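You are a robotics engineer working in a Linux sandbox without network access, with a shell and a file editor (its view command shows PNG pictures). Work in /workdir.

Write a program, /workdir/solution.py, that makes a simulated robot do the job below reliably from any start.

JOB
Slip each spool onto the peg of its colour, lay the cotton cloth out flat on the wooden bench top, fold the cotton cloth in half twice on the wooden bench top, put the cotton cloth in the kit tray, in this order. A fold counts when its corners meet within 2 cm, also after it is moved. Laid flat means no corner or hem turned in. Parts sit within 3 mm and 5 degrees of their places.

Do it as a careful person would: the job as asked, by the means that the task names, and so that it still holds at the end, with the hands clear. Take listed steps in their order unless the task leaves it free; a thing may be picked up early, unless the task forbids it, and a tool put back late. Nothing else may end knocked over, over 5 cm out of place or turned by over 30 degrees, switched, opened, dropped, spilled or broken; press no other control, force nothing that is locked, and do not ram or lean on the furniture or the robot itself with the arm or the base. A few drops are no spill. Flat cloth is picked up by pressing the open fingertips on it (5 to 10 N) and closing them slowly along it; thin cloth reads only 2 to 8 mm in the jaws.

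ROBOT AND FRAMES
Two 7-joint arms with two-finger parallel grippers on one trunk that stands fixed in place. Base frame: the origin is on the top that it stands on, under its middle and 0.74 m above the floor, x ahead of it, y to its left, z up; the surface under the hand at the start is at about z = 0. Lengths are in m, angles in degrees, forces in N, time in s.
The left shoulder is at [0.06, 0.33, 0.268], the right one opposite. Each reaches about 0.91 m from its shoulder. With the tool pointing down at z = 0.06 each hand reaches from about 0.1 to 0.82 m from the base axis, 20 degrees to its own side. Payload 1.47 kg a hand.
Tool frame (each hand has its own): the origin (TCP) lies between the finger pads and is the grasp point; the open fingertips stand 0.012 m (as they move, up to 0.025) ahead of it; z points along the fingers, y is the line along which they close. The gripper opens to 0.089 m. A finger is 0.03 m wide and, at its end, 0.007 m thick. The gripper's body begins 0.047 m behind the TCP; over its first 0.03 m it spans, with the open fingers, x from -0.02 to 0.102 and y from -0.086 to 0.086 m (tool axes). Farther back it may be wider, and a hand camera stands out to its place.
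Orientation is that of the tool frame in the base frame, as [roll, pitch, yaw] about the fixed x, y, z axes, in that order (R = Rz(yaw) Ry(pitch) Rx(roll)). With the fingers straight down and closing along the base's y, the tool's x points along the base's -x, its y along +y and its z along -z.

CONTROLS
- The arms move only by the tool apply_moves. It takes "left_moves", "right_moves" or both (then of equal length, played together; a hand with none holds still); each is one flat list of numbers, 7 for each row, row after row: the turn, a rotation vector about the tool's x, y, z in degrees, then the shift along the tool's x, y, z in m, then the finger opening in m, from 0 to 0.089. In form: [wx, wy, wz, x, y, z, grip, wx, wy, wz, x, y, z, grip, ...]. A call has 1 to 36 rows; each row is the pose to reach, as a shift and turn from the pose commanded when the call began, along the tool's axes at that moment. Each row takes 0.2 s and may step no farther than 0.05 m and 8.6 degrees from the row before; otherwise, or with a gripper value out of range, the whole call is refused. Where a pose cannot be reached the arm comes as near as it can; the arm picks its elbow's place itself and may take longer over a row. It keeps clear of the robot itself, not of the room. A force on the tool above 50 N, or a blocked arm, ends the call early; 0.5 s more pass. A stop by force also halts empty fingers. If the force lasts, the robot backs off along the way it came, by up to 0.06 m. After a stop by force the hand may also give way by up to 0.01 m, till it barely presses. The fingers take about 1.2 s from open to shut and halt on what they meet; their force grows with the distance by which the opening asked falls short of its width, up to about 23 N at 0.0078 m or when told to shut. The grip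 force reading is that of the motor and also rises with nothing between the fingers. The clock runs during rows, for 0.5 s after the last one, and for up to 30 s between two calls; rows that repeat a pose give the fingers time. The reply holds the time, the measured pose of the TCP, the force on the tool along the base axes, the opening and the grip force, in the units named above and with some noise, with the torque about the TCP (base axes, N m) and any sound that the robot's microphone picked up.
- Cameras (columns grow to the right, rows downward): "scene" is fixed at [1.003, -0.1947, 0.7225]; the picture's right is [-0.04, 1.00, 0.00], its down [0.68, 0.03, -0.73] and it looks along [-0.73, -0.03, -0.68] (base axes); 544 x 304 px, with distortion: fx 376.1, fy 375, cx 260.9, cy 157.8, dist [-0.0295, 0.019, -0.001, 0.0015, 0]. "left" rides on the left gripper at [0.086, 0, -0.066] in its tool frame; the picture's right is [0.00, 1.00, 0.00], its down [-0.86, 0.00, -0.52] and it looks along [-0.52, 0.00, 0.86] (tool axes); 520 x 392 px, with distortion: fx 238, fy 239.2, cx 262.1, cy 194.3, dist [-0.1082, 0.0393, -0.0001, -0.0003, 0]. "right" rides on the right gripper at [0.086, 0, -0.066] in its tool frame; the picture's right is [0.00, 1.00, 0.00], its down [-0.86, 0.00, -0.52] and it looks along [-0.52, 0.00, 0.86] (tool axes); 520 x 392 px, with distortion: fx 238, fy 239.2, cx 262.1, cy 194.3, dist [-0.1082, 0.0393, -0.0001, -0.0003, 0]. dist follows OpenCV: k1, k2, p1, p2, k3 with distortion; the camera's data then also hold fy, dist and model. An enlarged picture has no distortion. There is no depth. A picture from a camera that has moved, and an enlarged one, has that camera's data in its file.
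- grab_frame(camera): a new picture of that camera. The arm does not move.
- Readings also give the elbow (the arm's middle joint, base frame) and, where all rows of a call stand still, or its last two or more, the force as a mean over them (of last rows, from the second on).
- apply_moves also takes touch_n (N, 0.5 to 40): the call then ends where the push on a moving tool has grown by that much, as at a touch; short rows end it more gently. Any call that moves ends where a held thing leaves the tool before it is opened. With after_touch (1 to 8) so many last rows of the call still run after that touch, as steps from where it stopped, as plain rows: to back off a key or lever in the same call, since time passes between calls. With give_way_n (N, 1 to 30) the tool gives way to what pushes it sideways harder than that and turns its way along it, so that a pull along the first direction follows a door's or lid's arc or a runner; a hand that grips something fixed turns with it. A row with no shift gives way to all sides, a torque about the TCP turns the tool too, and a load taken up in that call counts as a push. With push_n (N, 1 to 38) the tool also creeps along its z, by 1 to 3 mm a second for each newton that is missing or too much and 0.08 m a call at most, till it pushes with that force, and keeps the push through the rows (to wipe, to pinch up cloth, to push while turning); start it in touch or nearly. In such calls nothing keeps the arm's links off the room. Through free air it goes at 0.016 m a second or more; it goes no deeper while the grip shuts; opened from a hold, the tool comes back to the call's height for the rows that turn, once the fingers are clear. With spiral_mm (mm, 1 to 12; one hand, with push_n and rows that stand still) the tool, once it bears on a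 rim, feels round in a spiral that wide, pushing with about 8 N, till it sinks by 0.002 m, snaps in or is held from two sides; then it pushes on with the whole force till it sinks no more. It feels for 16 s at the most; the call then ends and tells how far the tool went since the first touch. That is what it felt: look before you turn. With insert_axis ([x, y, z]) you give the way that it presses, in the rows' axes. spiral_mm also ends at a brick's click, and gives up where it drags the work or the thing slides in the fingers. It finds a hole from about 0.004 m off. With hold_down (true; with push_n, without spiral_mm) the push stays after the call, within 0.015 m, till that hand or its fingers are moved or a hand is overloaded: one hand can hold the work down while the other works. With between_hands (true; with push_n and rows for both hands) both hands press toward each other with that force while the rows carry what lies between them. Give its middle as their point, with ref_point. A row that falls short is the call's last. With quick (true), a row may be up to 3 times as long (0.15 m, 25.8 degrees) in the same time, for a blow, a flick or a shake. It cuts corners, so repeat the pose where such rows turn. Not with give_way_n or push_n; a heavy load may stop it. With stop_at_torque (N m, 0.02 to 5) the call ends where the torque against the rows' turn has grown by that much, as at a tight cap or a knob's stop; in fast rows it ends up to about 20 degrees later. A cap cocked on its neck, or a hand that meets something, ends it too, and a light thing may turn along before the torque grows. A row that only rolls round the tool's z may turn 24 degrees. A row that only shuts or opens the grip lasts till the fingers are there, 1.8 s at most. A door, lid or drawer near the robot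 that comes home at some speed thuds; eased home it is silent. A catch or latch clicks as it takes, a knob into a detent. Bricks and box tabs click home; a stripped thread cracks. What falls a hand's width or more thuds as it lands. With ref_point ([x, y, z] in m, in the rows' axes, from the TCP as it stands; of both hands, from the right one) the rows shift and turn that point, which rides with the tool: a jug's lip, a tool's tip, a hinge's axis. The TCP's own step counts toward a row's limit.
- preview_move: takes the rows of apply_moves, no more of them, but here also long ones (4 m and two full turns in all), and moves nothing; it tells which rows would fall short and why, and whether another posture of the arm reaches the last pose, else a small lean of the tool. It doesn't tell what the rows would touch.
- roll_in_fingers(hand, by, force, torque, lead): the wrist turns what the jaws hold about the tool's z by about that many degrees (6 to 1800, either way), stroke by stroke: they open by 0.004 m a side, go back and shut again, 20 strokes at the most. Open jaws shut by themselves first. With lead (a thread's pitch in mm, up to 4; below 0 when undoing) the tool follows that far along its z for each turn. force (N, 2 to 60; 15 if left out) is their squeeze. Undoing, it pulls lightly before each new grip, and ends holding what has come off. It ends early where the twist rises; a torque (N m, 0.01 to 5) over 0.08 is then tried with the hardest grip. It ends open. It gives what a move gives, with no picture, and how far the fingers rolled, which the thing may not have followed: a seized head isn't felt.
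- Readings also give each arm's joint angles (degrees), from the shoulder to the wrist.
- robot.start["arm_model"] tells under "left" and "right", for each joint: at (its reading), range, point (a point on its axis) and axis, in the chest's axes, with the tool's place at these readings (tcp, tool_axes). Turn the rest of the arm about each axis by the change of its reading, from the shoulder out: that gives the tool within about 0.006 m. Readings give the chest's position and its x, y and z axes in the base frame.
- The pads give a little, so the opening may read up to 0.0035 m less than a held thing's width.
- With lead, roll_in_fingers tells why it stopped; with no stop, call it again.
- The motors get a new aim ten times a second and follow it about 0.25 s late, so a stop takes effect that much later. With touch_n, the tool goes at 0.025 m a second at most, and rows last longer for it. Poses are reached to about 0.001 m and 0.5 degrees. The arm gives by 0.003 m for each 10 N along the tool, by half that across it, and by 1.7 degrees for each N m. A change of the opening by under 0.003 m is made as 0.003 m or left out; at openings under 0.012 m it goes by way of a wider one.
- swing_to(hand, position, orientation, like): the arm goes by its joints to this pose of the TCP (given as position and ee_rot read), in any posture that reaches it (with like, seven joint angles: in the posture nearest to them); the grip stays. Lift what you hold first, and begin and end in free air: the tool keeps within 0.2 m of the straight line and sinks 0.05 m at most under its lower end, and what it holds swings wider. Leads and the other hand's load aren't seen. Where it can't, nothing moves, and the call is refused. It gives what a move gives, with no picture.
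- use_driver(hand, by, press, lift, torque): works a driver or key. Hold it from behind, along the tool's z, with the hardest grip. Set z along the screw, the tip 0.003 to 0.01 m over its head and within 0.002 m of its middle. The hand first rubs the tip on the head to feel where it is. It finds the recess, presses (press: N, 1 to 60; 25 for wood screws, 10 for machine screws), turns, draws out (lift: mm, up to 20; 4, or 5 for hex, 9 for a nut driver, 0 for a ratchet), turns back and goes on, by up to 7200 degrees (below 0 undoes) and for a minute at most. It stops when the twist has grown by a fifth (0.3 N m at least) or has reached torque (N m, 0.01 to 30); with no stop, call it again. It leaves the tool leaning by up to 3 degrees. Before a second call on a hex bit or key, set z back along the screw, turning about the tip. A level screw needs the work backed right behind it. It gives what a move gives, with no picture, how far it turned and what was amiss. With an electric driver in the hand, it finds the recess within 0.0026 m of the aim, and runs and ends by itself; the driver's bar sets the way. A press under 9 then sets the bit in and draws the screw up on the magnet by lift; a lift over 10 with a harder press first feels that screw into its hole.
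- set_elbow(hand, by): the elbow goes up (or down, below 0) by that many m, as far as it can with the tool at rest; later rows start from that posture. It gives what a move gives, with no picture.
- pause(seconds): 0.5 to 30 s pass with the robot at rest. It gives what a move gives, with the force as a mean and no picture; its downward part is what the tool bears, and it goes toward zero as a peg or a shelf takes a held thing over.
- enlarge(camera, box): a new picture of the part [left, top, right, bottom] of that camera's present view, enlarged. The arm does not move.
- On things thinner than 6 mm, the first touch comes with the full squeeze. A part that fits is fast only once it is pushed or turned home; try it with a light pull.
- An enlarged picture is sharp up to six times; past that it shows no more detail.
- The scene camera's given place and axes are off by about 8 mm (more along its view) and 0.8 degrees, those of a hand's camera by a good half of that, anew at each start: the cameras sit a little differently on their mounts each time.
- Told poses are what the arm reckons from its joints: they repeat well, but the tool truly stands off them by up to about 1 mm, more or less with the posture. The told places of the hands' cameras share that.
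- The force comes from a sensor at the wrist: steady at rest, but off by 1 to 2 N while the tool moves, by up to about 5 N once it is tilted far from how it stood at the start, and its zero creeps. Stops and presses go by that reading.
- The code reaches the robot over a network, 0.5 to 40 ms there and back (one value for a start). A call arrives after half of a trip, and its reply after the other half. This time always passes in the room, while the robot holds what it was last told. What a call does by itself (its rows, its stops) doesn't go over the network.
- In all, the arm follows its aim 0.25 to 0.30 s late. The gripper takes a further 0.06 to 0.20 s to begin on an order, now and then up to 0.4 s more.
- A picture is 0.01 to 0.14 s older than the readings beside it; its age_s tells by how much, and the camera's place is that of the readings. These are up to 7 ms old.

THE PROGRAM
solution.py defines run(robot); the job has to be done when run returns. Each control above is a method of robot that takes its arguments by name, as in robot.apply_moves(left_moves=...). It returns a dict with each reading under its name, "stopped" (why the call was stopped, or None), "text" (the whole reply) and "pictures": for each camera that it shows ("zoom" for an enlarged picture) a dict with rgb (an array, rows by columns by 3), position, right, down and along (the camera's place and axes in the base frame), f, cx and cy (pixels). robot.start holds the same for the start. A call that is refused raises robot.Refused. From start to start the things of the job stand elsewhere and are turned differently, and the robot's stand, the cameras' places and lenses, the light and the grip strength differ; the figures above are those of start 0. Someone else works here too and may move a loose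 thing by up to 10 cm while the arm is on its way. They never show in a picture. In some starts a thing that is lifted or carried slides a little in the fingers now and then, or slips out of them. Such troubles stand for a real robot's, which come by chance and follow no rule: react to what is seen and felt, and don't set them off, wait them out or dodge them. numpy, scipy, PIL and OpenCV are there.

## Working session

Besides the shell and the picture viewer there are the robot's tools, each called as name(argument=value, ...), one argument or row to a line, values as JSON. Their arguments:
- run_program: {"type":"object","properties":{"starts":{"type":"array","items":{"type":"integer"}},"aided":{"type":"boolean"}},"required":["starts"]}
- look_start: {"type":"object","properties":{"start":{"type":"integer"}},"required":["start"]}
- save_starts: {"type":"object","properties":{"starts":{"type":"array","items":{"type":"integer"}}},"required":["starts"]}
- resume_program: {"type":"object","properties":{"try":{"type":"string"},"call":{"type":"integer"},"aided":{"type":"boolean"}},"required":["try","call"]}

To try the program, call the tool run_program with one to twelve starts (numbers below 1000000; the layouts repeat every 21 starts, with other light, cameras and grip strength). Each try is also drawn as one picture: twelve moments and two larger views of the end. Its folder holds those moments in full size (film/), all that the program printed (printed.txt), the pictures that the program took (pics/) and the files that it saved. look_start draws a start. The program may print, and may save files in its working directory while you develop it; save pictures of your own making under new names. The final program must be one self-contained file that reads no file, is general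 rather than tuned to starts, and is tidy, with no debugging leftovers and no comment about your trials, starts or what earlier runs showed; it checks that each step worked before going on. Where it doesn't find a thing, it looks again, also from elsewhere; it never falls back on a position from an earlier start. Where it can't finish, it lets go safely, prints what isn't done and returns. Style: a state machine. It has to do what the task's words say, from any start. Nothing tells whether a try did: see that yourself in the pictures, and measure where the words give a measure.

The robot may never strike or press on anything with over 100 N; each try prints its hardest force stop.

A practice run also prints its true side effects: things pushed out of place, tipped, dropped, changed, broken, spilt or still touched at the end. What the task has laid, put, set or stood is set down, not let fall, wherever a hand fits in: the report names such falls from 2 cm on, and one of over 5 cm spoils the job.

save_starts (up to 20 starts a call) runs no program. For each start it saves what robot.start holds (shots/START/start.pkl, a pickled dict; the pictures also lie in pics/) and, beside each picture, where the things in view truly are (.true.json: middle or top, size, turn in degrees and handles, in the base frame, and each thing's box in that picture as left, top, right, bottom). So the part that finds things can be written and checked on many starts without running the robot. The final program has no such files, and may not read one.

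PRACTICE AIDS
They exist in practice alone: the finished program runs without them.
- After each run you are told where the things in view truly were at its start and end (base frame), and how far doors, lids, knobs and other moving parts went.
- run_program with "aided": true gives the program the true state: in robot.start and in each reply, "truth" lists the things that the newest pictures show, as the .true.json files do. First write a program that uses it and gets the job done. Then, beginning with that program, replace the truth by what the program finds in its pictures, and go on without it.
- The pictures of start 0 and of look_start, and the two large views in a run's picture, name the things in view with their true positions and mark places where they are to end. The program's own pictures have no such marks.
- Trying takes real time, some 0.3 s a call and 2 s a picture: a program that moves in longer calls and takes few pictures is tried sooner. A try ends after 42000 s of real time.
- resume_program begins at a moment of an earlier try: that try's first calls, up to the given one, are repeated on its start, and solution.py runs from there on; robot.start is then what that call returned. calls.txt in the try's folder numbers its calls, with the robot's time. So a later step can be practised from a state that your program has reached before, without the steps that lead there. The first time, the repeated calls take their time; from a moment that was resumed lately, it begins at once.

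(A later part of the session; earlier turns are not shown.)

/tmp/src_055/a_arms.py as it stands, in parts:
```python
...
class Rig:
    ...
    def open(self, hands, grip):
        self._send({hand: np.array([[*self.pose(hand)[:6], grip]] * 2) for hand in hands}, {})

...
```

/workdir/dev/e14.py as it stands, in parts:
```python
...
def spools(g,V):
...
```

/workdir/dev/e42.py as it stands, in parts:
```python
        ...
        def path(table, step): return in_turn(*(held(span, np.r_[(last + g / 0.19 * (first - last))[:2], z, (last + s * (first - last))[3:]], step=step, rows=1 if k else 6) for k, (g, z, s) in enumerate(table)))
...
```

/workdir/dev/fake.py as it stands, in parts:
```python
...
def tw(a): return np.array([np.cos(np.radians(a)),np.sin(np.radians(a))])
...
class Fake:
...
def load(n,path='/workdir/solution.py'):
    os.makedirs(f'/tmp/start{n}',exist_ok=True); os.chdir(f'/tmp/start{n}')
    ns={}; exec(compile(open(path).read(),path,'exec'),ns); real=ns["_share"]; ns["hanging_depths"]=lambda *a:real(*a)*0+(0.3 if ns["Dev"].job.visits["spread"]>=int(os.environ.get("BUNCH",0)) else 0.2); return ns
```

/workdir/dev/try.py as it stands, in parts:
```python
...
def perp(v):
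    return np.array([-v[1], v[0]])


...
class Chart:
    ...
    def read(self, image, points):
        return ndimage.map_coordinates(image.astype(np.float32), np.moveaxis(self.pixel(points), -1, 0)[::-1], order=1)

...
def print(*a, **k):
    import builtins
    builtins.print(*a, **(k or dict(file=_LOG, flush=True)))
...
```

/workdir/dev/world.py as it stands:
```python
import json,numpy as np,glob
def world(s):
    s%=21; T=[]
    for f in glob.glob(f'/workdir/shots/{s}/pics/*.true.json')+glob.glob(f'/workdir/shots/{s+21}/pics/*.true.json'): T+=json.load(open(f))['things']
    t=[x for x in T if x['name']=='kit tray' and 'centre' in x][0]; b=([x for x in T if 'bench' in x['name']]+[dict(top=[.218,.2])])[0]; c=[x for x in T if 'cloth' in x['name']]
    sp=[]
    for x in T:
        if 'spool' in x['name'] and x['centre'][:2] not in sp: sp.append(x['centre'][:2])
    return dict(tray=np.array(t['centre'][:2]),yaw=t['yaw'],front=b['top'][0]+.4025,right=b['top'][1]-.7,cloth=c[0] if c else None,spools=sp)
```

View /workdir/dev/v.png

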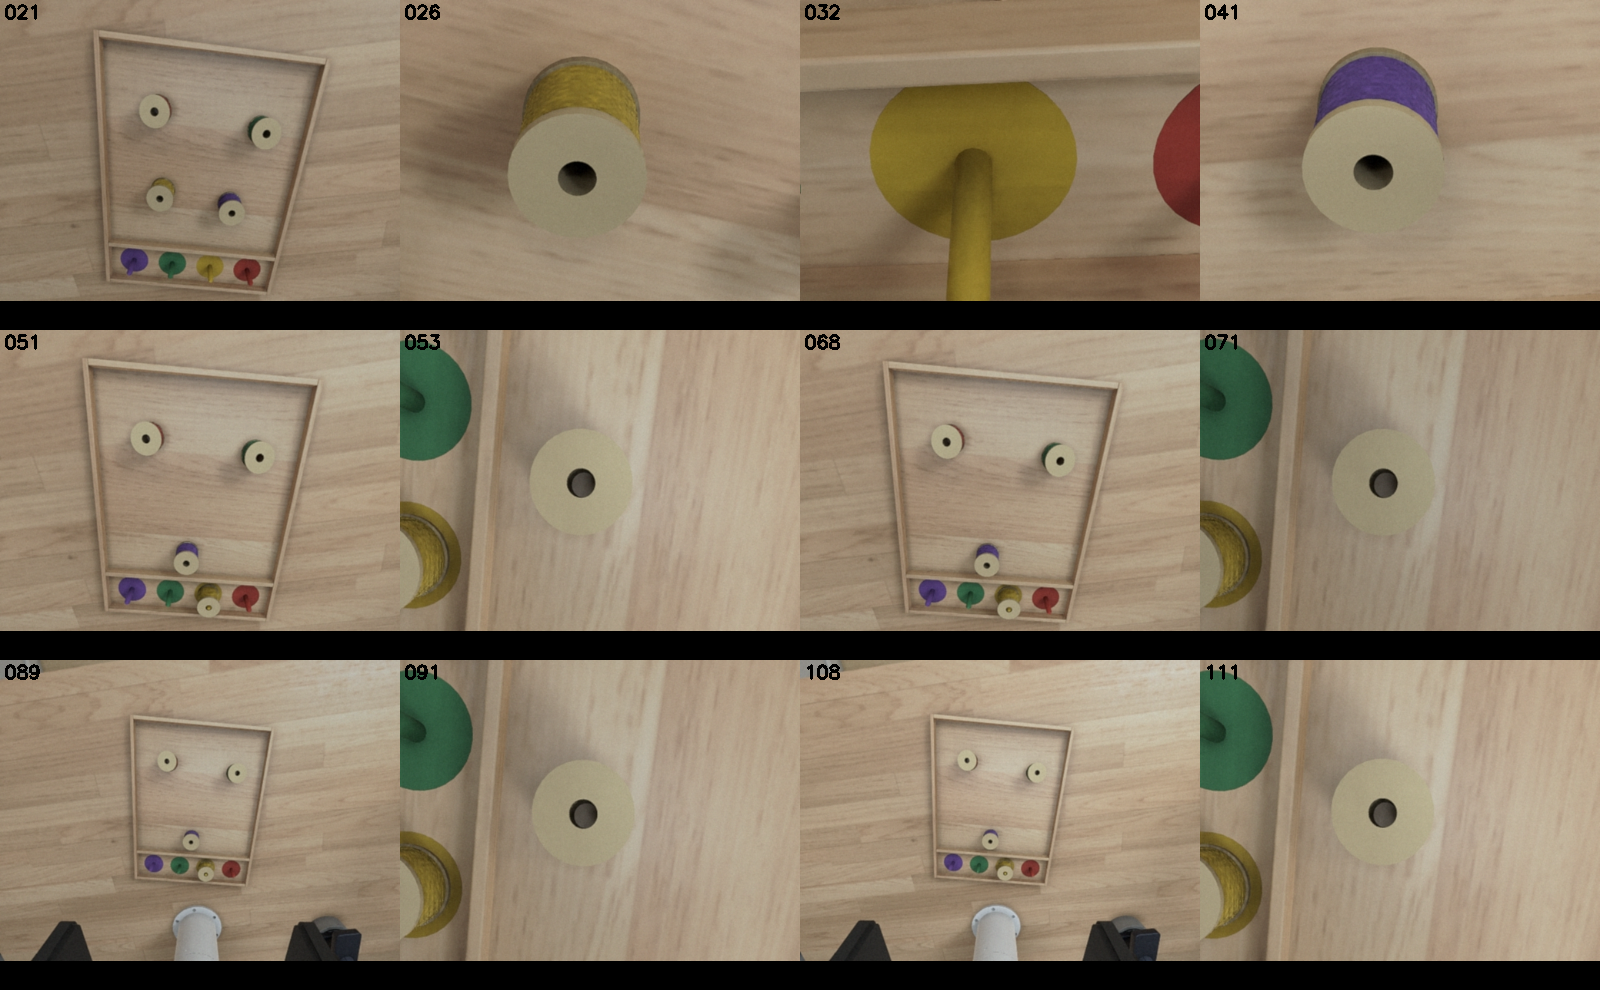

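```bash
cd /workdir; cat src/a_arms.py
```

```text
"""Spools onto their pegs; cloth laid flat, folded twice and put in the kit tray."""
import collections
import contextlib
import copy
import itertools

import cv2
import numpy as np
from scipy import ndimage, optimize, spatial
from scipy.spatial.transform import Rotation

HANDS = ('left', 'right')
SIDE = {'left': 1, 'right': -1}
OTHER = {'left': 'right', 'right': 'left'}
OPEN = 0.089
DOWN = np.diag([-1.0, 1.0, -1.0])


# ---------------------------------------------------------------- small geometry

def unit(v):
    v = np.asarray(v, float)
    return v / max(np.linalg.norm(v), 1e-12)


def perp(v):
    return np.array([-v[1], v[0]])


def bearing(v):
    return float(np.degrees(np.arctan2(v[1], v[0])))


def towards(angle):
    return np.array([np.cos(np.radians(angle)), np.sin(np.radians(angle))])


def wrap(angle):
    return (angle + 180.0) % 360.0 - 180.0


def dist(a, b):
    return float(np.linalg.norm(np.asarray(a) - np.asarray(b)))


def turn_between(a, b):
    return float(np.degrees(np.arccos(np.clip((np.trace(a.T @ b) - 1) / 2, -1, 1))))


def tool_axes(yaw, lean_x=0.0, lean_y=0.0):
    """Fingers down, the hand camera looking towards `yaw`; then the fingers lean towards x and y."""
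    lean, turn = Rotation.from_rotvec([[lean_y, -lean_x, 0], [0, 0, yaw]], degrees=True).as_matrix()
    return lean @ turn @ DOWN


def finger_reach(grip):
    """How far the fingertips stand ahead of the TCP at this opening."""
    return 0.0245 - 0.0125 * np.clip((grip - 0.035) / 0.054, 0, 1) ** 1.6


def fingertips(pose):
    """From the TCP to the middle between the fingertips, at the height of their lowest edge."""
    rot = tool_axes(*pose[3:6])
    return finger_reach(pose[6]) * rot[:, 2] - [0, 0, 0.012 * abs(rot[2, 0]) + (pose[6] / 2 + 0.006) * abs(rot[2, 1])]


def at_height(way, z, **more):
    return dict(way, tip=[*way['tip'][:2], z], **more)


class Trouble(Exception):
    """A step did not go as planned; the state machine looks again and decides anew."""


# ---------------------------------------------------------------- the arms

class Arm:
    """Kinematics of one arm, and its shape as a set of balls."""
    LINKS = [.065, .065, .07, .055, .055, .055, .065, .06, .05, .05, .05, .055, .05, .06, .056, .056]
    BODY = np.array([[0, 0, -.19, .048], [0, .04, -.165, .028], [0, .018, -.135, .04], [0, -.018, -.135, .04], [0, .022, -.09, .034],
                     [0, -.022, -.09, .034], [-.028, 0, -.11, .034], [.093, 0, -.073, .025], [.06, 0, -.1, .022]])
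    FINGERS = np.array([[i * x, j * y, z, r] for i in (1, -1) for j in (1, -1)
                        for x, y, z, r in ((.009, .003, -.006, .009), (.008, .008, -.02, .012), (.004, .014, -.038, .016), (.001, .02, -.06, .022))])
    RADII = np.r_[LINKS, BODY[:, 3], FINGERS[:, 3]]
    HAND, PALM = slice(16, None), slice(16, 25)
    LENGTH = 0.247
    WRIST_BEND = -8, 124

    def __init__(self, hand, model, chest):
        self.hand = hand
        self.at = np.array(model['at'])
        self.low, self.high = np.array(model['range']).T
        self.axis = np.array([unit(a) for a in model['axis']])
        self.point = np.array(model['point']) + chest
        self.tcp = np.array(model['tcp']) + chest
        self.tool = Rotation.from_matrix(np.array(model['tool_axes']).T).as_matrix()
        self.base = self.point[0, :2]

    def forward(self, q):
        turns = Rotation.from_rotvec(self.axis * (q - self.at)[:, None], degrees=True).as_matrix()
        rot, shift, points, axes = np.eye(3), np.zeros(3), [], []
        for turn, axis, point in zip(turns, self.axis, self.point):
            points.append(rot @ point + shift)
            axes.append(rot @ axis)
            shift = shift + rot @ (point - turn @ point)
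            rot = rot @ turn
        return np.array(points), np.array(axes), rot @ self.tcp + shift, rot @ self.tool

    def inverse(self, q, position, rot, steps=12, free=1.0):
        """The joints that reach the pose with the least motion from q, or None. `free` is zero for joints that are to stay."""
        q = np.array(q, float)
        for _ in range(steps):
            points, axes, here, now = self.forward(q)
            error = np.r_[position - here, 0.3 * Rotation.from_matrix(rot @ now.T).as_rotvec()]
            if np.linalg.norm(error) < 5e-4:
                return q
            jac = np.vstack([np.cross(axes, position - points).T, 0.3 * axes.T]) * free
            step = np.degrees(jac.T @ np.linalg.solve(jac @ jac.T + 1e-5 * np.eye(6), error))
            q += step * min(1.0, 20 / np.abs(step).max())
        return None

    def excess(self, q, margin=True):
        """How far each joint is outside its range; with a margin, outside the range in which it moves easily."""
        low, high = self.low + 4 * margin, self.high - 4 * margin
        if margin:
            low[5], high[5] = self.WRIST_BEND
        return np.maximum(low - q, q - high)

    def balls(self, q, grip):
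        points, axes, tcp, rot = self.forward(q)
        shoulder, upper, elbow, wrist = points[0], points[2], points[3], points[4]
        bend = wrist + axes[4] * ((elbow - wrist) @ axes[4])
        top = tcp + rot[:, 2] * ((wrist - tcp) @ rot[:, 2])
        links = [shoulder * [1, 1, 0.2], shoulder * [1, 1, 0.6], shoulder,
                 0.67 * shoulder + 0.33 * upper, 0.33 * shoulder + 0.67 * upper, upper, elbow, bend,
                 0.75 * bend + 0.25 * wrist, 0.5 * (bend + wrist), 0.25 * bend + 0.75 * wrist, wrist, top,
                 elbow + 0.09 * SIDE[self.hand] * axes[3], shoulder + 0.042 * axes[1], shoulder - 0.042 * axes[1]]
        fingers = self.FINGERS[:, :3] + np.sign(self.FINGERS[:, :3]) * [0, grip / 2, 0] + [0, 0, finger_reach(grip)]
        hand = np.vstack([self.BODY[:, :3] * [1, SIDE[self.hand], 1], fingers])
        return np.vstack([links, tcp + hand @ rot.T])

    def azimuth(self, position):
        return bearing(position[:2] - self.base)

    def ease(self, pose, recline):
        """Leans the tool so that the arm is not stretched out, nor its upper part reclined by more than this."""
        pose = pose.copy()
        for _ in range(30):
            along = tool_axes(*pose[3:6])[:, 2]
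            top = pose[:3] - self.LENGTH * along - self.point[0]
            out = unit(top[:2])
            wrist = np.array([np.linalg.norm(top[:2]), top[2]]) - 0.076 * unit([-along[2], along[:2] @ out])
            span = np.linalg.norm(wrist)
            opening = np.arccos(np.clip((span ** 2 - 0.0347) / (0.5954 * span), -1, 1))
            back = np.degrees(np.arctan2(wrist[1], wrist[0]) + opening) - 79.8
            if span > 0.632:
                pose[4:6] += 2 * out
            elif back > recline or span < 0.146:
                pose[4:6] -= 2 * out
            else:
                break
        return pose


class Rig:
    """Moves the two arms through waypoints, after playing each path through on the arm model.

    A pose is [x, y, z, yaw, lean_x, lean_y, opening]. A waypoint is a dict of what changes:
    p (place), tip (place of the fingertips), z, by (shift), yaw, lean, grip; rows and step slow it down; ease lets the tool lean.
    """
    REAR_LIMIT = -0.175
    RACK_FRONT = 0.08
    ELBOW_SWAY = 0.14
    SWING_HEIGHT = 0.16
    POLE = np.array([[0.0, 0.0, z, r] for z, r in [(.04, .06), (.1, .06)] + [(z, .03) for z in np.arange(.15, .9, .04)]])

    def __init__(self, robot):
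        self.robot = robot
        self.now = robot.start
        chest = np.array(self.now['chest position'])
        self.arm = {h: Arm(h, self.now['arm_model'][h], chest) for h in HANDS}
        self.grip = {h: min(self.width(h), OPEN) for h in HANDS}
        self.front, self.right_edge = 0.75, -0.47
        self.things = self.POLE
        self.barred = []

    def call(self, control, **arguments):
        try:
            reply = getattr(self.robot, control)(**arguments)
        except self.robot.Refused as refusal:
            raise Trouble(f'{control} was refused: {refusal}')
        if 'left_position' in reply:
            self.now = reply
        return reply

    def position(self, hand):
        return np.array(self.now[hand + '_position'], float)

    def axes(self, hand):
        return Rotation.from_euler('xyz', self.now[hand + '_ee_rot'], degrees=True).as_matrix()

    def joints(self, hand):
        return np.array(self.now[hand + '_joint angles'], float)

    def width(self, hand):
        return self.now[hand + '_width']

    def borne(self, hand):
        """The upward force on the tool."""
        return self.now[hand + '_force'][2]

    def empty(self, hand):
        """Whether the fingers are shut on nothing."""
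        return self.grip[hand] < 0.004 and self.width(hand) < 0.001

    def pose(self, hand):
        rot = self.axes(hand)
        lean = unit(rot[:2, 2]) * np.degrees(np.arccos(np.clip(-rot[2, 2], -1, 1)))
        upright = DOWN @ tool_axes(0, *lean).T @ rot @ DOWN
        return np.array([*self.position(hand), bearing(upright[:, 0]), *lean, self.grip[hand]])

    def state(self):
        return {h: (self.pose(h), self.joints(h)) for h in HANDS}

    def _next_pose(self, hand, pose, way, recline):
        arm, goal = self.arm[hand], pose.copy()
        aim = np.add(way.get('p', way.get('tip', goal[:3])), way.get('by', 0.0))
        aim[2] = way.get('z', aim[2])
        goal[4:6] = way.get('lean', goal[4:6])
        goal[6] = way.get('grip', goal[6])
        goal[3] += wrap(way.get('yaw', goal[3]) - goal[3])
        for _ in range(2 if way.get('ease') else 0):
            goal[:3] = aim - ('tip' in way) * fingertips(goal)
            goal = arm.ease(goal, recline)
        goal[:3] = aim - ('tip' in way) * fingertips(goal)
        return goal

    def pose_at(self, hand, way, recline=29):
        """The pose at a waypoint, whatever the pose before it."""
        return self._next_pose(hand, np.r_[self.pose(hand)[:4], 0, 0, self.grip[hand]], way, recline)

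    def gap(self, balls):
        """How far the arms are from each other, from the bench and what stands on it, from the wall and rack behind, and from swaying out."""
        radii = Arm.RADII
        apart = spatial.distance.cdist(balls['left'], balls['right']) - radii[:, None] - radii - 0.012
        apart[Arm.HAND, Arm.HAND] += 0.012
        gaps = [apart.min()]
        beside = np.maximum(balls['right'][:, :2] - [self.RACK_FRONT, self.right_edge - 0.015], 0)
        gaps.append((np.linalg.norm(beside, axis=1) - radii).min())
        for own in balls.values():
            gaps.append((own[:, 0] - radii).min() - self.REAR_LIMIT)
            gaps.append((np.linalg.norm(np.maximum(own[Arm.PALM, ::2] - [self.front, 0], 0), axis=1) - radii[Arm.PALM]).min())
            gaps.append(self.ELBOW_SWAY - abs((own[5, :2] - own[2, :2]) @ perp(unit(own[11, :2] - own[2, :2]))))
            gaps.append((spatial.distance.cdist(own, self.things[:, :3]) - radii[:, None] - self.things[:, 3]).min())
            gaps.append((np.linalg.norm(own[Arm.HAND, None] - own[:3], axis=2) - radii[Arm.HAND, None] - radii[:3]).min() + 0.015)
        return min(gaps)

    @contextlib.contextmanager
    def minding(self, balls):
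        """For a while, paths keep clear of these balls too."""
        before, self.things = self.things, np.vstack([self.things, balls])
        try:
            yield
        finally:
            self.things = before

    def plan(self, ways, state=None, margin=True):
        """Rows for the hands and the state after them, or None if the path cannot be followed safely.

        Paths are chosen with a margin, so that small errors in the state do not bar them later.
        """
        ways = {h: [w] if isinstance(w, dict) else w for h, w in ways.items()}
        eased = any(way.get('ease') for own in ways.values() for way in own)
        for recline in (29, 21, 12) if eased else (29,):
            planned = self._play(ways, dict(state or self.state()), recline, margin)
            if planned:
                return planned
        return None

    def _play(self, ways, state, recline, margin, step=0.047, turn=7.7):
        balls = {h: self.arm[h].balls(state[h][1], state[h][0][6]) for h in HANDS}
        least = min(0.0, self.gap(balls) - 0.004) - (0 if margin else 0.008)
        slack = {h: np.maximum(self.arm[h].excess(state[h][1], margin) + 2, 0) for h in ways}
        rows = {h: [] for h in ways}
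        for index in range(max(map(len, ways.values()))):
            legs, count = {}, 1
            for hand, own in ways.items():
                way = own[index] if index < len(own) else {}
                pose = state[hand][0]
                change = self._next_pose(hand, pose, way, recline) - pose
                swept = 10 * turn_between(*(tool_axes(*(pose + t * change)[3:6]) for t in (0.45, 0.55)))
                count = max(count, way.get('rows', 1), int(np.ceil(swept / turn)),
                            int(np.ceil(np.linalg.norm(change[:3]) / way.get('step', step))))
                legs[hand] = pose, change
            for k in range(1, count + 1):
                for hand, (pose, change) in legs.items():
                    row = pose + change * k / count
                    rows[hand].append(row)
                    if k % 2 == 0 or k == count:
                        q = self.arm[hand].inverse(state[hand][1], row[:3], tool_axes(*row[3:6]))
                        if q is None or np.any(self.arm[hand].excess(q, margin) > slack[hand]):
                            return None
                        state[hand] = row, q
                        balls[hand] = self.arm[hand].balls(q, row[6])
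                if (k % 2 == 0 or k == count) and self.gap(balls) < least:
                    return None
        return rows, state

    def can(self, *stages, state=None):
        """The state after these stages of waypoints, or None."""
        state = state or self.state()
        for ways in stages:
            planned = self.plan(ways, state)
            if planned is None:
                return None
            state = planned[1]
        return state

    def move(self, ways, **options):
        """Follows the waypoints, going on if a thing reported lost is still held. Returns why the motion was stopped, or None."""
        planned = self.plan(ways) or self.plan(ways, margin=False)
        if planned is None:
            raise Trouble('no safe path')
        rows, alarms = {hand: np.array(own) for hand, own in planned[0].items()}, 0
        while any(map(len, rows.values())):
            stopped, done = self._send({hand: own[:36] for hand, own in rows.items()}, options), 36
            if stopped:
                alarms += 1
                if 'left the tool' not in stopped or alarms > 3 or any(map(self.empty, rows)):
                    return stopped
                done = sum(np.linalg.norm(own[:36, :3] - self.position(hand), axis=1) for hand, own in rows.items()).argmin()
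            rows = {hand: own[done:] for hand, own in rows.items()}
        return None

    def _send(self, rows, options):
        moves = {}
        for hand, own in rows.items():
            rot, here, flat = self.axes(hand), self.position(hand), []
            for row in own:
                flat += [*Rotation.from_matrix(rot.T @ tool_axes(*row[3:6])).as_rotvec(degrees=True),
                         *(rot.T @ (row[:3] - here)), np.clip(row[6], 0, OPEN)]
            moves[hand + '_moves'] = [round(float(x), 5) for x in flat]
        stopped = self.call('apply_moves', **moves, **options)['stopped']
        for hand, own in rows.items():
            self.grip[hand] = min(self.width(hand), OPEN) if stopped and own[-1][6] > 0.01 else own[-1][6]
        if not stopped and 'push_n' not in options and any(dist(self.position(hand), own[-1][:3]) > 0.015 for hand, own in rows.items()):
            return 'the arm fell short'
        return stopped

    def go(self, ways, **options):
        stopped = self.move(ways, **options)
        if stopped:
            raise Trouble(stopped)

    def set_jaws(self, hands, grip):
        self._send({hand: np.array([[*self.pose(hand)[:6], grip]] * 2) for hand in hands}, {})

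    def posture(self, hand, pose):
        """Joints for the pose with the elbow up, or None."""
        arm = self.arm[hand]
        wrist = pose[:3] - Arm.LENGTH * tool_axes(*pose[3:6])[:, 2]
        azimuth = arm.azimuth(wrist)
        q = [-SIDE[hand] * azimuth, -15, 0, 125, 0, 65, 0]
        for share in np.linspace(1, 0, 1 + int(np.linalg.norm(pose[4:6]) / 25), endpoint=False)[::-1]:
            rot = tool_axes(azimuth + 180, *(share * pose[4:6]))
            q = arm.inverse(q, wrist + Arm.LENGTH * rot[:, 2], rot, steps=25, free=np.arange(7) != 2)
            if q is None:
                return None
        q[6] = wrap(q[6] + SIDE[hand] * (pose[3] - azimuth - 180))
        return q if np.all(arm.excess(q) < 0) else None

    def gap_in(self, state):
        return self.gap({h: self.arm[h].balls(q, pose[6]) for h, (pose, q) in state.items()})

    def stance(self, ways, spare=0.0):
        """The state with the hands at these waypoints and the elbows up, or None if that is not safe."""
        for recline in (29, 21, 12) if any(way.get('ease') for way in ways.values()) else (29,):
            state = self.state()
            for hand, way in ways.items():
                pose = self.pose_at(hand, way, recline)
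                state[hand] = pose, self.posture(hand, pose)
            if all(q is not None for _, q in state.values()) and self.gap_in(state) >= spare:
                return state
        return None

    def _swung(self, swings, state):
        """The state after these swings, given as (hand, pose, joints), or None if one of them is not safe."""
        state = dict(state)
        least = min(0.0, self.gap_in(state) - 0.004)
        for hand, pose, last in swings:
            if any(hand == other and np.abs(last - q).max() < 4 for other, q in self.barred):
                return None
            first = state[hand][1]
            for share in np.linspace(0.1, 1, 10):
                state[hand] = pose, first + share * (last - first)
                if self.gap_in(state) < least:
                    return None
        return state

    def swing(self, hand, pose, q):
        """Returns whether the robot found a way there; where it did not, it is not asked again."""
        orientation = Rotation.from_matrix(tool_axes(*pose[3:6])).as_euler('xyz', degrees=True)
        try:
            reply = self.call('swing_to', hand=hand, position=pose[:3].tolist(), orientation=orientation.tolist(), like=q.tolist())
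        except Trouble:
            self.barred.append((hand, q))
            return False
        if reply['stopped']:
            raise Trouble(reply['stopped'])
        return True

    def _lifts(self, hands, z):
        """Stages that take those of the hands up that are lower than z, and the state after them."""
        stages, state = [], self.state()
        for hand in hands:
            if state[hand][0][2] < z - 0.01:
                outward = 0.04 * towards(self.arm[hand].azimuth(state[hand][0]))
                for more in ({}, dict(lean=(0, 0)), dict(by=[*-outward, 0]), dict(by=[*outward, 0])):
                    stage = {hand: dict(z=z, ease=True, **more)}
                    after = self.can(stage, state=state)
                    if after:
                        stages, state = stages + [stage], after
                        break
        return stages, state

    def rise(self, hands, z):
        """Lifts low hands. One that is stopped on its way up draws back towards its own side."""
        for stage in self._lifts(hands, z)[0]:
            stopped = self.move(stage)
            if stopped:
                self.move({hand: dict(by=[0, 0.07 * SIDE[hand], 0.01]) for hand in stage})
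                raise Trouble(stopped)

    def reach(self, ways, *stages):
        """Takes empty hands through free air to these waypoints, elbows up, if the stages can follow. Returns whether it did."""
        goal = self.stance(ways)
        if not goal or not self.can(*stages, state=goal):
            return False
        final = {h: dict(p=goal[h][0][:3], yaw=goal[h][0][3], lean=goal[h][0][4:6], grip=goal[h][0][6]) for h in ways}
        after = self.can(final)
        if not (after and all(np.abs(after[h][1] - goal[h][1]).max() < 14 for h in ways) and self.can(*stages, state=after)):
            route = self._route(final, stages)
            if route is None:
                return False
            self.rise(final, self.SWING_HEIGHT)
            if not all(self.swing(*swing) for swing in route):
                return self.reach(ways, *stages)
        final = {h: way for h, way in final.items() if dist(self.position(h), way['p']) > 0.003 or abs(self.grip[h] - way['grip']) > 0.002
                 or turn_between(self.axes(h), tool_axes(way['yaw'], *way['lean'])) > 2}
        if final:
            self.go(final)
        return True

    def _route(self, final, stages):
        """Swings that end near these waypoints, if need be by way of a roomy pose in front of the arm, or None."""
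        state = self._lifts(final, self.SWING_HEIGHT)[1]
        roomy = {h: np.array([0.52, 0.33 * SIDE[h], 0.28, 180, 0, 0, self.grip[h]]) for h in final}
        for back in (0.0, 0.06, -0.06):
            near = self.stance({h: dict(way, by=[*(-back * towards(self.arm[h].azimuth(way['p']))), 0], z=max(way['p'][2], self.SWING_HEIGHT),
                                        ease=way['p'][2] < self.SWING_HEIGHT) for h, way in final.items()})
            if not near or not self.can(final, *stages, state=near):
                continue
            moving = [h for h in final if np.abs(state[h][1] - near[h][1]).max() > 3]
            moving.sort(key=lambda h: -dist(near[h][0][:2], self.arm[OTHER[h]].base))
            for count, order in itertools.product(range(len(moving) + 1), itertools.permutations(moving)):
                for detour in itertools.permutations(moving, count):
                    route = [(h, roomy[h], self.posture(h, roomy[h])) for h in detour] + [(h, *near[h]) for h in order]
                    if self._swung(route, state):
                        return route
        return None
```

```bash
cd /workdir; cat dev/dry.py; cat dev/fake.py; cat dev/topple.py | head -60
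```

```text
import os; os.environ['OMP_NUM_THREADS']=os.environ['OPENBLAS_NUM_THREADS']='1'
import sys,time; sys.path.insert(0,'/workdir/dev')
from fake import *
cv2.setNumThreads(1)
n=int(sys.argv[1]); ns=load(n,'/workdir/dev/try.py'); f=Fake(n,ns); t=time.time(); ns['run'](f); L=open('log.txt').read().splitlines()
short={'survey':'V','mount_spools':'M','feel_edge':'E','inspect':'.','spread':'S','haul':'h','fold_once':'1','bring_out':'b','fold_twice':'2','turn_round':'r','stow':'T','finish':'F','smooth':'m','pat':'p'}
print(n,''.join(short[l.split()[1]] if l.startswith('STATE') else '!' if l.startswith('TROUBLE') else 'd' if l.startswith('DRAW (True') else '' for l in L),'sim',f.r['time_s'],'cpu',round(time.time()-t),L[-1],*[l[:330] for l in L if l.startswith('TROUBLE')][:1])
# kinematic stand-in for the robot with a crude renderer and a scripted cloth, to catch errors offline
import pickle,numpy as np,json,glob,os,sys,cv2
from scipy.spatial.transform import Rotation
from world import world
WOOD=np.array([205.,171,140]); HANDS=('left','right')
def tinted(t,g): return WOOD*g*np.exp([t[0],0,t[1]])
def tw(a): return np.array([np.cos(np.radians(a)),np.sin(np.radians(a))])
def perp(v): return np.array([-v[1],v[0]])
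def unit(v): return v/np.linalg.norm(v)
class Fake:
    class Refused(Exception): pass
    def __init__(s,n,ns):
        s.start=pickle.load(open(f'/workdir/shots/{n}/start.pkl','rb')); s.ns=ns; s.w=w=world(n); s.rng=np.random.default_rng(n)
        s.r=dict(s.start); s.r['pictures']={}
        s.arm={h:ns['Arm'](h,s.start['arm_model'][h],np.array(s.start['chest position'])) for h in HANDS}
        t=cv2.GaussianBlur(s.rng.normal(size=(1200,1200)).astype(np.float32),(0,0),2.0); s.tex=1+0.035*t/t.std()
        u=tw(w['yaw']); v=perp(u); s.cols=list(ns['COLOURS'].values())
        s.pegs=[w['tray']+0.1275*v+a*u for a in (.09,.03,-.03,-.09)]
        sp=[]
        for p in w['spools']:
            if all(np.linalg.norm(np.subtract(p,q))>0.02 for q in sp): sp.append(np.array(p))
        s.lying={3:float(os.environ['TOPPLE'])} if os.environ.get('TOPPLE') else {}; s.spools=sp; s.held={h:None for h in HANDS}; s.lays=0; s.closed={}
        c=np.array(w['cloth']['own_corners'])[:,:2]; s.hem(c[2],c[3],0.13); s.log=[]
    def hem(s,a,b,depth):
        e=unit(b-a); n=perp(e); s.poly=np.array([a,b,b+n*0.06,(a+b)/2+n*depth*0.8,a+n*0.06]); s.origin=(a+b)/2; s.e=e
    def rect(s,c,t,L,W,e,origin):
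        p=perp(t); s.poly=np.array([c+t*L/2*i+p*W/2*j for i,j in ((1,-1),(1,1),(-1,1),(-1,-1))]); s.e=e; s.origin=origin
    def R(s,h): return Rotation.from_euler('xyz',s.r[h+'_ee_rot'],degrees=True).as_matrix()
    def P(s,h): return np.array(s.r[h+'_position'])
    def _set(s,h,p,R,q):
        s.r[h+'_position']=list(p); s.r[h+'_ee_rot']=list(Rotation.from_matrix(R).as_euler('xyz',degrees=True)); s.r[h+'_joint angles']=list(q)
    def swing_to(s,hand,position,orientation,like):
        s._set(hand,position,Rotation.from_euler('xyz',orientation,degrees=True).as_matrix(),like); s.r['time_s']=round(s.r['time_s']+3.5,1); return dict(s.r)
    def apply_moves(s,left_moves=None,right_moves=None,**o):
        tag=s.ns['Dev'].tag; before={h:(s.P(h),s.R(h)) for h in HANDS}; released=[]
        if left_moves and right_moves: assert len(left_moves)==len(right_moves)
        for h,m in (('left',left_moves),('right',right_moves)):
            if m is None: continue
            m=np.array(m).reshape(-1,7); p0=s.P(h); R0=s.R(h); q=np.array(s.r[h+'_joint angles']); pp,Rp=p0,R0; assert len(m)<=36
            if tag=='spread' and h=='left' and o.get('touch_n',9)<2: m=m.copy(); d=np.linalg.norm(p0-s.P('right')); m[:,3:6]*=(0.329-d)/(0.345-d)
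            for row in m:
                p=p0+R0@row[3:6]; R=R0@Rotation.from_rotvec(row[:3],degrees=True).as_matrix()
                assert np.linalg.norm(p-pp)<=0.05 and s.ns['turn_between'](R,Rp)<=8.6,('row too long',np.linalg.norm(p-pp),s.ns['turn_between'](R,Rp))
                q2=s.arm[h].inverse(q,p,R,steps=30); q=q if q2 is None else q2; pp,Rp=p,R
            s._set(h,p,R,q); g=m[-1,6]; pad=(p+0.012*R[:,2])
            if g==0 and s.held[h] is None:
                k=[i for i,x in enumerate(s.spools) if np.linalg.norm(x-pad[:2])<0.01]
                s.held[h]=k[0] if k and tag=='mount_spools' else 'cloth'; s.closed[h]=pad[:2]
            elif g>0.01 and s.held[h] is not None:
                if s.held[h]=='cloth': released.append(h)
                else: s.spools[s.held[h]]=(before[h][0]+0.012*before[h][1][:,2])[:2]; s.lying.pop(s.held[h],0)
                s.held[h]=None
            s.r[h+'_width']=g if s.held[h] is None else 0.004 if s.held[h]=='cloth' else 0.033; s.r[h+'_gripper_force']=22 if g==0 else 0
            s.r[h+'_force']=[0,0,o.get('push_n',0)]
            if 'push_n' in o and tag in ('haul','bring_out','turn_round') and (h=='right' or right_moves is None):
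                D=R@R0.T; s.poly=(s.poly-p0[:2])@D[:2,:2].T+p[:2]; s.origin=s.poly.mean(0)
        if released:
            mid=np.mean([before[h][0][:2] for h in released],axis=0); X=np.array([1.,0])
            if tag=='spread' and len(released)==2:
                s.lays+=1; s.rect(mid+[0.009-0.325+0.1775,0],X,0.355,0.355,perp(X),mid)
                if s.lays<int(os.environ.get('LAYS',1)): p=s.poly; s.poly=np.array([p[0],p[1]-0.06*perp(X),p[1]-0.12*X,p[2],p[3]])
            elif tag=='spread':
                a,b=s.poly[:2].copy(); d=mid-s.closed[released[0]]; near=np.linalg.norm(a-s.closed[released[0]])<np.linalg.norm(b-s.closed[released[0]])
                if near: a=a+d; b=a+unit(b-a)*min(np.linalg.norm(b-a),0.28)
                else: b=b+d; a=b+unit(a-b)*min(np.linalg.norm(b-a),0.28)
                s.hem(a,b,0.16)
            elif tag=='fold_once': s.rect(mid+[0,0.01-0.0885],X,0.355,0.177,X,mid)
            elif tag=='fold_twice' and mid[0]>s.w['front']-0.1: pass
            elif tag=='fold_twice': c=np.array([s.poly[:,0].min()+0.089,s.poly[:,1].mean()]); s.rect(c,X,0.177,0.177,X,c)
            elif tag=='stow':
                d=s.ns['Dev'].job.place.tray.bay; t=tw(s.w['yaw']); s.rect(d,t,0.177,0.177,t,d)
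        if tag=='feel_edge' and o.get('touch_n')==3:
            s.r['right_position'][0]=s.w['front']+0.0196; return dict(s.r,stopped='touch')
        s.r['time_s']=round(s.r['time_s']+0.5+0.2*(len(left_moves or right_moves)//7),1); return dict(s.r)
    def pause(s,seconds): return dict(s.r)
    def camera(s,h):
        R=s.R(h); return dict(position=s.P(h)+R@[0.086,0,-0.066],right=R@[0,1,0.],down=R@[-0.8562,0,-0.5167],along=R@[-0.5167,0,0.8562],f=238.,cx=262.1,cy=194.3)
    def render(s,c):
        X,Y=np.meshgrid((np.arange(520)-c['cx'])/c['f'],(np.arange(392)-c['cy'])/c['f']); ray=X[...,None]*c['right']+Y[...,None]*c['down']+c['along']
        k=-1/np.minimum(ray[...,2:],-1e-3); at=lambda z:c['position'][:2]+ray[...,:2]*k*(c['position'][2]-z)
        p=at(0); on=(p[...,0]<s.w['front']+0.011)&(p[...,1]>s.w['right']-0.015); q=np.where(on[...,None],p,at(-0.74)); q=((q+1.2)/0.002).astype(np.float32)
        im=cv2.remap(s.tex,q[...,0],q[...,1],cv2.INTER_LINEAR,borderMode=cv2.BORDER_WRAP)[...,None]*WOOD
        def disc(x,r,z,col):
            d=at(z)-x; im[d[...,0]**2+d[...,1]**2<r*r]=col
        for x,col in zip(s.pegs,s.cols): disc(x,0.021,0.007,tinted(col,0.5))
        p=at(0.003); inside=np.zeros(p.shape[:2],bool)
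        for a,b in zip(s.poly,np.roll(s.poly,-1,0)):
            inside^=((a[1]>p[...,1])!=(b[1]>p[...,1]))&(p[...,0]<(b[0]-a[0])*(p[...,1]-a[1])/(b[1]-a[1]+1e-12)+a[0])
        inside&=p[...,0]<s.w['front']+0.021
        white=np.cos(2*np.pi*((p-s.origin)@s.e-0.0045)/0.0236)>0.75
        im[inside]=tinted((-0.45,0.65),0.55); im[inside&white]=tinted((-0.2,0.25),1.1)
        for i,x in enumerate(s.spools):
            if i in s.held.values(): continue
            if i in s.lying:
                d=at(0.026)-x; a=tw(s.lying[i]); u,v=np.abs(d@a),np.abs(d@perp(a)); im[(u<0.021)&(v<0.017)]=tinted((-0.1,0.02),1.2); im[(u<0.0175)&(v<0.0155)]=tinted(s.cols[i],0.5); continue
            for z in (0.008,0.016,0.024,0.032,0.04): disc(x,0.015,z,tinted(s.cols[i],0.5))
            disc(x,0.017,0.048,tinted((-0.1,0.02),1.2)); disc(x,0.005,0.048,WOOD*0.3)
        return dict(c,rgb=np.clip(cv2.GaussianBlur(im,(0,0),0.6)-4,0,255).astype(np.uint8))
    def grab_frame(s,camera): return dict(stopped=None,pictures={camera:s.start['pictures']['scene'] if camera=='scene' else s.render(s.camera(camera))})
    def enlarge(s,camera,box):
        c=s.camera(camera); k=520/(box[2]-box[0])/1.07; assert min(box)>=0 and box[2]<=520 and box[3]<=392
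        c.update(f=238*k,cx=260+(c['cx']-(box[0]+box[2])/2)*k,cy=196+(c['cy']-(box[1]+box[3])/2)*k); return dict(stopped=None,pictures={'zoom':s.render(c)})
def load(n,path='/workdir/solution.py'):
    os.makedirs(f'/tmp/start{n}',exist_ok=True); os.chdir(f'/tmp/start{n}')
    ns={}; exec(compile(open(path).read(),path,'exec'),ns); real=ns["_share"]; ns["hanging_depths"]=lambda *a:real(*a)*0+(0.3 if ns["Dev"].job.visits["spread"]>=int(os.environ.get("BUNCH",0)) else 0.2); return ns
_deliver = Spools.deliver
def _deliver2(self, colour, tilt):
    if START in TOPPLE_IN and not self.place.tray.loose and not hasattr(Dev, 'toppled'):
        Dev.toppled = True; rig, hand = self.rig, self.hand; rng = np.random.default_rng(START); tray = self.place.tray
        for _ in range(60):
            yaw = rng.uniform(0, 360); spot = tray.bay + rng.uniform(-0.06, 0.06, 2)
            way = dict(tip=[*spot, 0.05], yaw=yaw, lean=-(56 + tilt) * towards(yaw)); path = {hand: [dict(z=0.13), at_height(way, 0.1), way]}; off = {hand: [dict(z=0.14)]}
            with rig.minding(tray.spool_balls()): ok = rig.can(path, {hand: dict(by=[0, 0, -0.012])}, off)
            if ok:
                rig.go(path); rig.move({hand: dict(by=[0, 0, -0.02], step=0.004)}, touch_n=3); rig.move({hand: dict(grip=0.06)}); rig.go(off); log('TOPPLED on purpose'); raise Trouble('test')
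    return _deliver(self, colour, tilt)
Spools.deliver = _deliver2
```

```bash
cd /workdir; cat > /tmp/cr.py <<'E'
import os; os.environ['OMP_NUM_THREADS']=os.environ['OPENBLAS_NUM_THREADS']='1'
import sys,time; sys.path.insert(0,'/workdir/dev')
from fake import *
cv2.setNumThreads(1)
n=int(sys.argv[1]); ns=load(n,'/workdir/dev/try.py'); f=Fake(n,ns); ns['STOP_AT']=('feel_edge',)
u=tw(f.w['yaw']); v=perp(u); bay=f.w['tray']-0.0315*v
a,b=map(float,sys.argv[2:4]); spot=bay+a*u+b*v
order=np.argsort([np.linalg.norm(s-spot) for s in f.spools]); f.spools[order[0]]=spot
k=int(order[1]); 
J=ns['Job']; sv=J.survey
def survey(self):
    r=sv(self); f.spools[k]=f.pegs[k].copy(); return r
J.survey=survey
ns['run'](f); L=open('log.txt').read().splitlines()
if os.environ.get('V'): print('\n'.join(l[:200] for l in L[:int(os.environ['V'])]))
print(n,a,b,'lifts',sum(l.startswith('LIFT_OUT') for l in L),'visits',sum(l.startswith('STATE mount') for l in L),'ok' if L[-2].startswith('STATE feel') else 'FAIL',[l[:120] for l in L if l.startswith('TROUBLE')][:1])
E
V=75 python3 /tmp/cr.py 12 0.003 0.09 | tail -55
```

```text
  [25] t=37.5 l p=[0.2963, 0.3081, 0.0627] o=[160, 0, 0] F=[0, 0, 0] w=0.033 gf=22 j=[5, -29, 0, 175, 0, 34, -15]  
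  [26] t=38.6 l p=[0.2963, 0.3081, 0.1] o=[160, 0, 0] F=[0, 0, 0] w=0.033 gf=22 j=[5, -38, 0, 172, 0, 45, -15]  
TAKE (0, [296, 308], range(160, -20, -20), lsway-16, [160.0, 0.0, -0.0], [])
  [27] t=41.9 l p=[0.2963, 0.3081, 0.033] o=[160, 0, 0] F=[0, 0, 0] w=0.033 gf=22 j=[5, -19, 0, 176, 0, 24, -15] touch_n=3 
  [28] t=42.6 l p=[0.2963, 0.3081, 0.033] o=[160, 0, 0] F=[0, 0, 0] w=0.056 gf=0 j=[5, -19, 0, 176, 0, 24, -15]  
  [29] t=43.5 l p=[0.2963, 0.3081, 0.116] o=[160, -12, 1] F=[0, 0, 0] w=0.056 gf=0 j=[5, -27, 0, 161, 0, 58, -15]  
LIFT_OUT ([296, 308], [])
SPOOLS [] filled ['green'] pegs [[247, 407], [235, 349], [222, 290], [210, 231]]
STATE mount_spools t 43.5 real 8
  [30] t=45.2 l p=[0.3885, 0.2884, 0.3665] o=[173, 2, 0] F=[0, 0, 0] w=0.089 gf=0 j=[3, -29, 3, 122, 2, 86, -2]  
  [32] t=48.7 l swing p=[0.2902, 0.2453, 0.1617] o=[-95, 2, 17] F=[0, 0, 0] w=0.089 gf=0 j=[33, -36, 0, 160, -17, 65, 126]  
  [34] t=52.2 l swing p=[0.2963, 0.308, 0.16] o=[160, -16, 1] F=[0, 0, 0] w=0.089 gf=0 j=[5, -28, 0, 153, 0, 71, -15]  
  [35] t=53.3 l p=[0.2963, 0.308, 0.0917] o=[160, 0, 0] F=[0, 0, 0] w=0.056 gf=0 j=[5, -36, 0, 173, 0, 43, -15]  
  [36] t=54.4 l p=[0.2963, 0.308, 0.0917] o=[160, 0, 0] F=[0, 0, 0] w=0.056 gf=0 j=[5, -36, 0, 173, 0, 43, -15]  
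  [37] t=56.7 l p=[0.2963, 0.308, 0.0507] o=[160, 0, 0] F=[0, 0, 0] w=0.056 gf=0 j=[5, -25, 0, 175, 0, 30, -15] touch_n=4 
  [38] t=57.6 l p=[0.2963, 0.308, 0.0507] o=[160, 0, 0] F=[0, 0, 0] w=0.033 gf=22 j=[5, -25, 0, 175, 0, 30, -15]  
  [39] t=59.5 l p=[0.2963, 0.308, 0.0627] o=[160, 0, 0] F=[0, 0, 0] w=0.033 gf=22 j=[5, -29, 0, 175, 0, 34, -15]  
  [40] t=60.6 l p=[0.2963, 0.308, 0.1] o=[160, 0, 0] F=[0, 0, 0] w=0.033 gf=22 j=[5, -38, 0, 172, 0, 45, -15]  
TAKE (0, [296, 308], range(160, -20, -20), lsway-16, [160.0, 0.0, 0.0], [])
  [41] t=63.9 l p=[0.2963, 0.308, 0.033] o=[160, 0, 0] F=[0, 0, 0] w=0.033 gf=22 j=[5, -19, 0, 176, 0, 24, -15] touch_n=3 
  [42] t=64.6 l p=[0.2963, 0.308, 0.033] o=[160, 0, 0] F=[0, 0, 0] w=0.056 gf=0 j=[5, -19, 0, 176, 0, 24, -15]  
  [43] t=65.5 l p=[0.2963, 0.308, 0.116] o=[160, -12, 1] F=[0, 0, 0] w=0.056 gf=0 j=[5, -27, 0, 161, 0, 58, -15]  
LIFT_OUT ([296, 308], [])
SPOOLS [] filled ['green'] pegs [[247, 408], [235, 349], [222, 290], [210, 232]]
STATE mount_spools t 65.5 real 9
  [44] t=67.2 l p=[0.3886, 0.2886, 0.3665] o=[173, 2, 0] F=[0, 0, 0] w=0.089 gf=0 j=[3, -29, 3, 122, 2, 86, -2]  
  [46] t=70.7 l swing p=[0.2903, 0.2454, 0.1617] o=[-95, 2, 17] F=[0, 0, 0] w=0.089 gf=0 j=[33, -36, 0, 160, -17, 65, 126]  
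  [48] t=74.2 l swing p=[0.2963, 0.3081, 0.16] o=[160, -16, 1] F=[0, 0, 0] w=0.089 gf=0 j=[5, -28, 0, 153, 0, 71, -15]  
  [49] t=75.3 l p=[0.2963, 0.3081, 0.0917] o=[160, 0, 0] F=[0, 0, 0] w=0.056 gf=0 j=[5, -36, 0, 173, 0, 43, -15]  
  [50] t=76.4 l p=[0.2963, 0.3081, 0.0917] o=[160, 0, 0] F=[0, 0, 0] w=0.056 gf=0 j=[5, -36, 0, 173, 0, 43, -15]  
  [51] t=78.7 l p=[0.2963, 0.3081, 0.0507] o=[160, 0, 0] F=[0, 0, 0] w=0.056 gf=0 j=[5, -25, 0, 175, 0, 30, -15] touch_n=4 
  [52] t=79.6 l p=[0.2963, 0.3081, 0.0507] o=[160, 0, 0] F=[0, 0, 0] w=0.033 gf=22 j=[5, -25, 0, 175, 0, 30, -15]  
  [53] t=81.7 l p=[0.2963, 0.3081, 0.0627] o=[160, 0, 0] F=[0, 0, 0] w=0.033 gf=22 j=[5, -29, 0, 175, 0, 34, -15]  
  [54] t=82.8 l p=[0.2963, 0.3081, 0.1] o=[160, 0, 0] F=[0, 0, 0] w=0.033 gf=22 j=[5, -38, 0, 172, 0, 45, -15]  
TAKE (0, [296, 308], range(160, -20, -20), lsway-16, [160.0, -0.0, 0.0], [])
  [55] t=86.1 l p=[0.2963, 0.3081, 0.033] o=[160, 0, 0] F=[0, 0, 0] w=0.033 gf=22 j=[5, -19, 0, 176, 0, 24, -15] touch_n=3 
  [56] t=86.8 l p=[0.2963, 0.3081, 0.033] o=[160, 0, 0] F=[0, 0, 0] w=0.056 gf=0 j=[5, -19, 0, 176, 0, 24, -15]  
  [57] t=87.7 l p=[0.2963, 0.3081, 0.116] o=[160, -12, 1] F=[0, 0, 0] w=0.056 gf=0 j=[5, -27, 0, 161, 0, 59, -15]  
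LIFT_OUT ([296, 308], [])
SPOOLS [] filled ['green'] pegs [[247, 408], [235, 349], [222, 290], [210, 232]]
STATE mount_spools t 87.7 real 11
  [58] t=88.4 l p=[0.2963, 0.3081, 0.16] o=[160, -16, 1] F=[0, 0, 0] w=0.056 gf=0 j=[5, -28, 0, 153, 0, 71, -15]  
  [59] t=91.9 l swing p=[0.3576, 0.2924, 0.4521] o=[173, 8, -1] F=[0, 0, 0] w=0.056 gf=0 j=[7, -36, 0, 114, 0, 94, 0]  
  [60] t=92.6 l p=[0.3576, 0.2924, 0.4521] o=[173, 8, -1] F=[0, 0, 0] w=0.089 gf=0 j=[7, -36, 0, 114, 0, 94, 0]  
  [62] t=96.1 l swing p=[0.2904, 0.2454, 0.1617] o=[-95, 2, 17] F=[0, 0, 0] w=0.089 gf=0 j=[33, -36, 0, 160, -17, 65, 126]  
  [64] t=99.6 l swing p=[0.2963, 0.3081, 0.16] o=[160, -16, 1] F=[0, 0, 0] w=0.089 gf=0 j=[5, -28, 0, 153, 0, 71, -15]  
  [65] t=100.7 l p=[0.2963, 0.3081, 0.0917] o=[160, 0, 0] F=[0, 0, 0] w=0.056 gf=0 j=[5, -36, 0, 173, 0, 43, -15]  
  [66] t=101.8 l p=[0.2963, 0.3081, 0.0917] o=[160, 0, 0] F=[0, 0, 0] w=0.056 gf=0 j=[5, -36, 0, 173, 0, 43, -15]  
  [67] t=104.1 l p=[0.2963, 0.3081, 0.0507] o=[160, 0, 0] F=[0, 0, 0] w=0.056 gf=0 j=[5, -25, 0, 175, 0, 30, -15] touch_n=4 
  [68] t=105.0 l p=[0.2963, 0.3081, 0.0507] o=[160, 0, 0] F=[0, 0, 0] w=0.033 gf=22 j=[5, -25, 0, 175, 0, 30, -15]  
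  [69] t=107.1 l p=[0.2963, 0.3081, 0.0627] o=[160, 0, 0] F=[0, 0, 0] w=0.033 gf=22 j=[5, -29, 0, 175, 0, 34, -15]  
  [70] t=108.2 l p=[0.2963, 0.3081, 0.1] o=[160, 0, 0] F=[0, 0, 0] w=0.033 gf=22 j=[5, -38, 0, 172, 0, 45, -15]  
TAKE (0, [296, 308], range(160, -20, -20), lsway-16, [160.0, 0.0, 0.0], [])
  [71] t=111.5 l p=[0.2963, 0.3081, 0.033] o=[160, 0, 0] F=[0, 0, 0] w=0.033 gf=22 j=[5, -20, 0, 176, 0, 24, -15] touch_n=3 
12 0.003 0.09 lifts 16 visits 16 FAIL []
```

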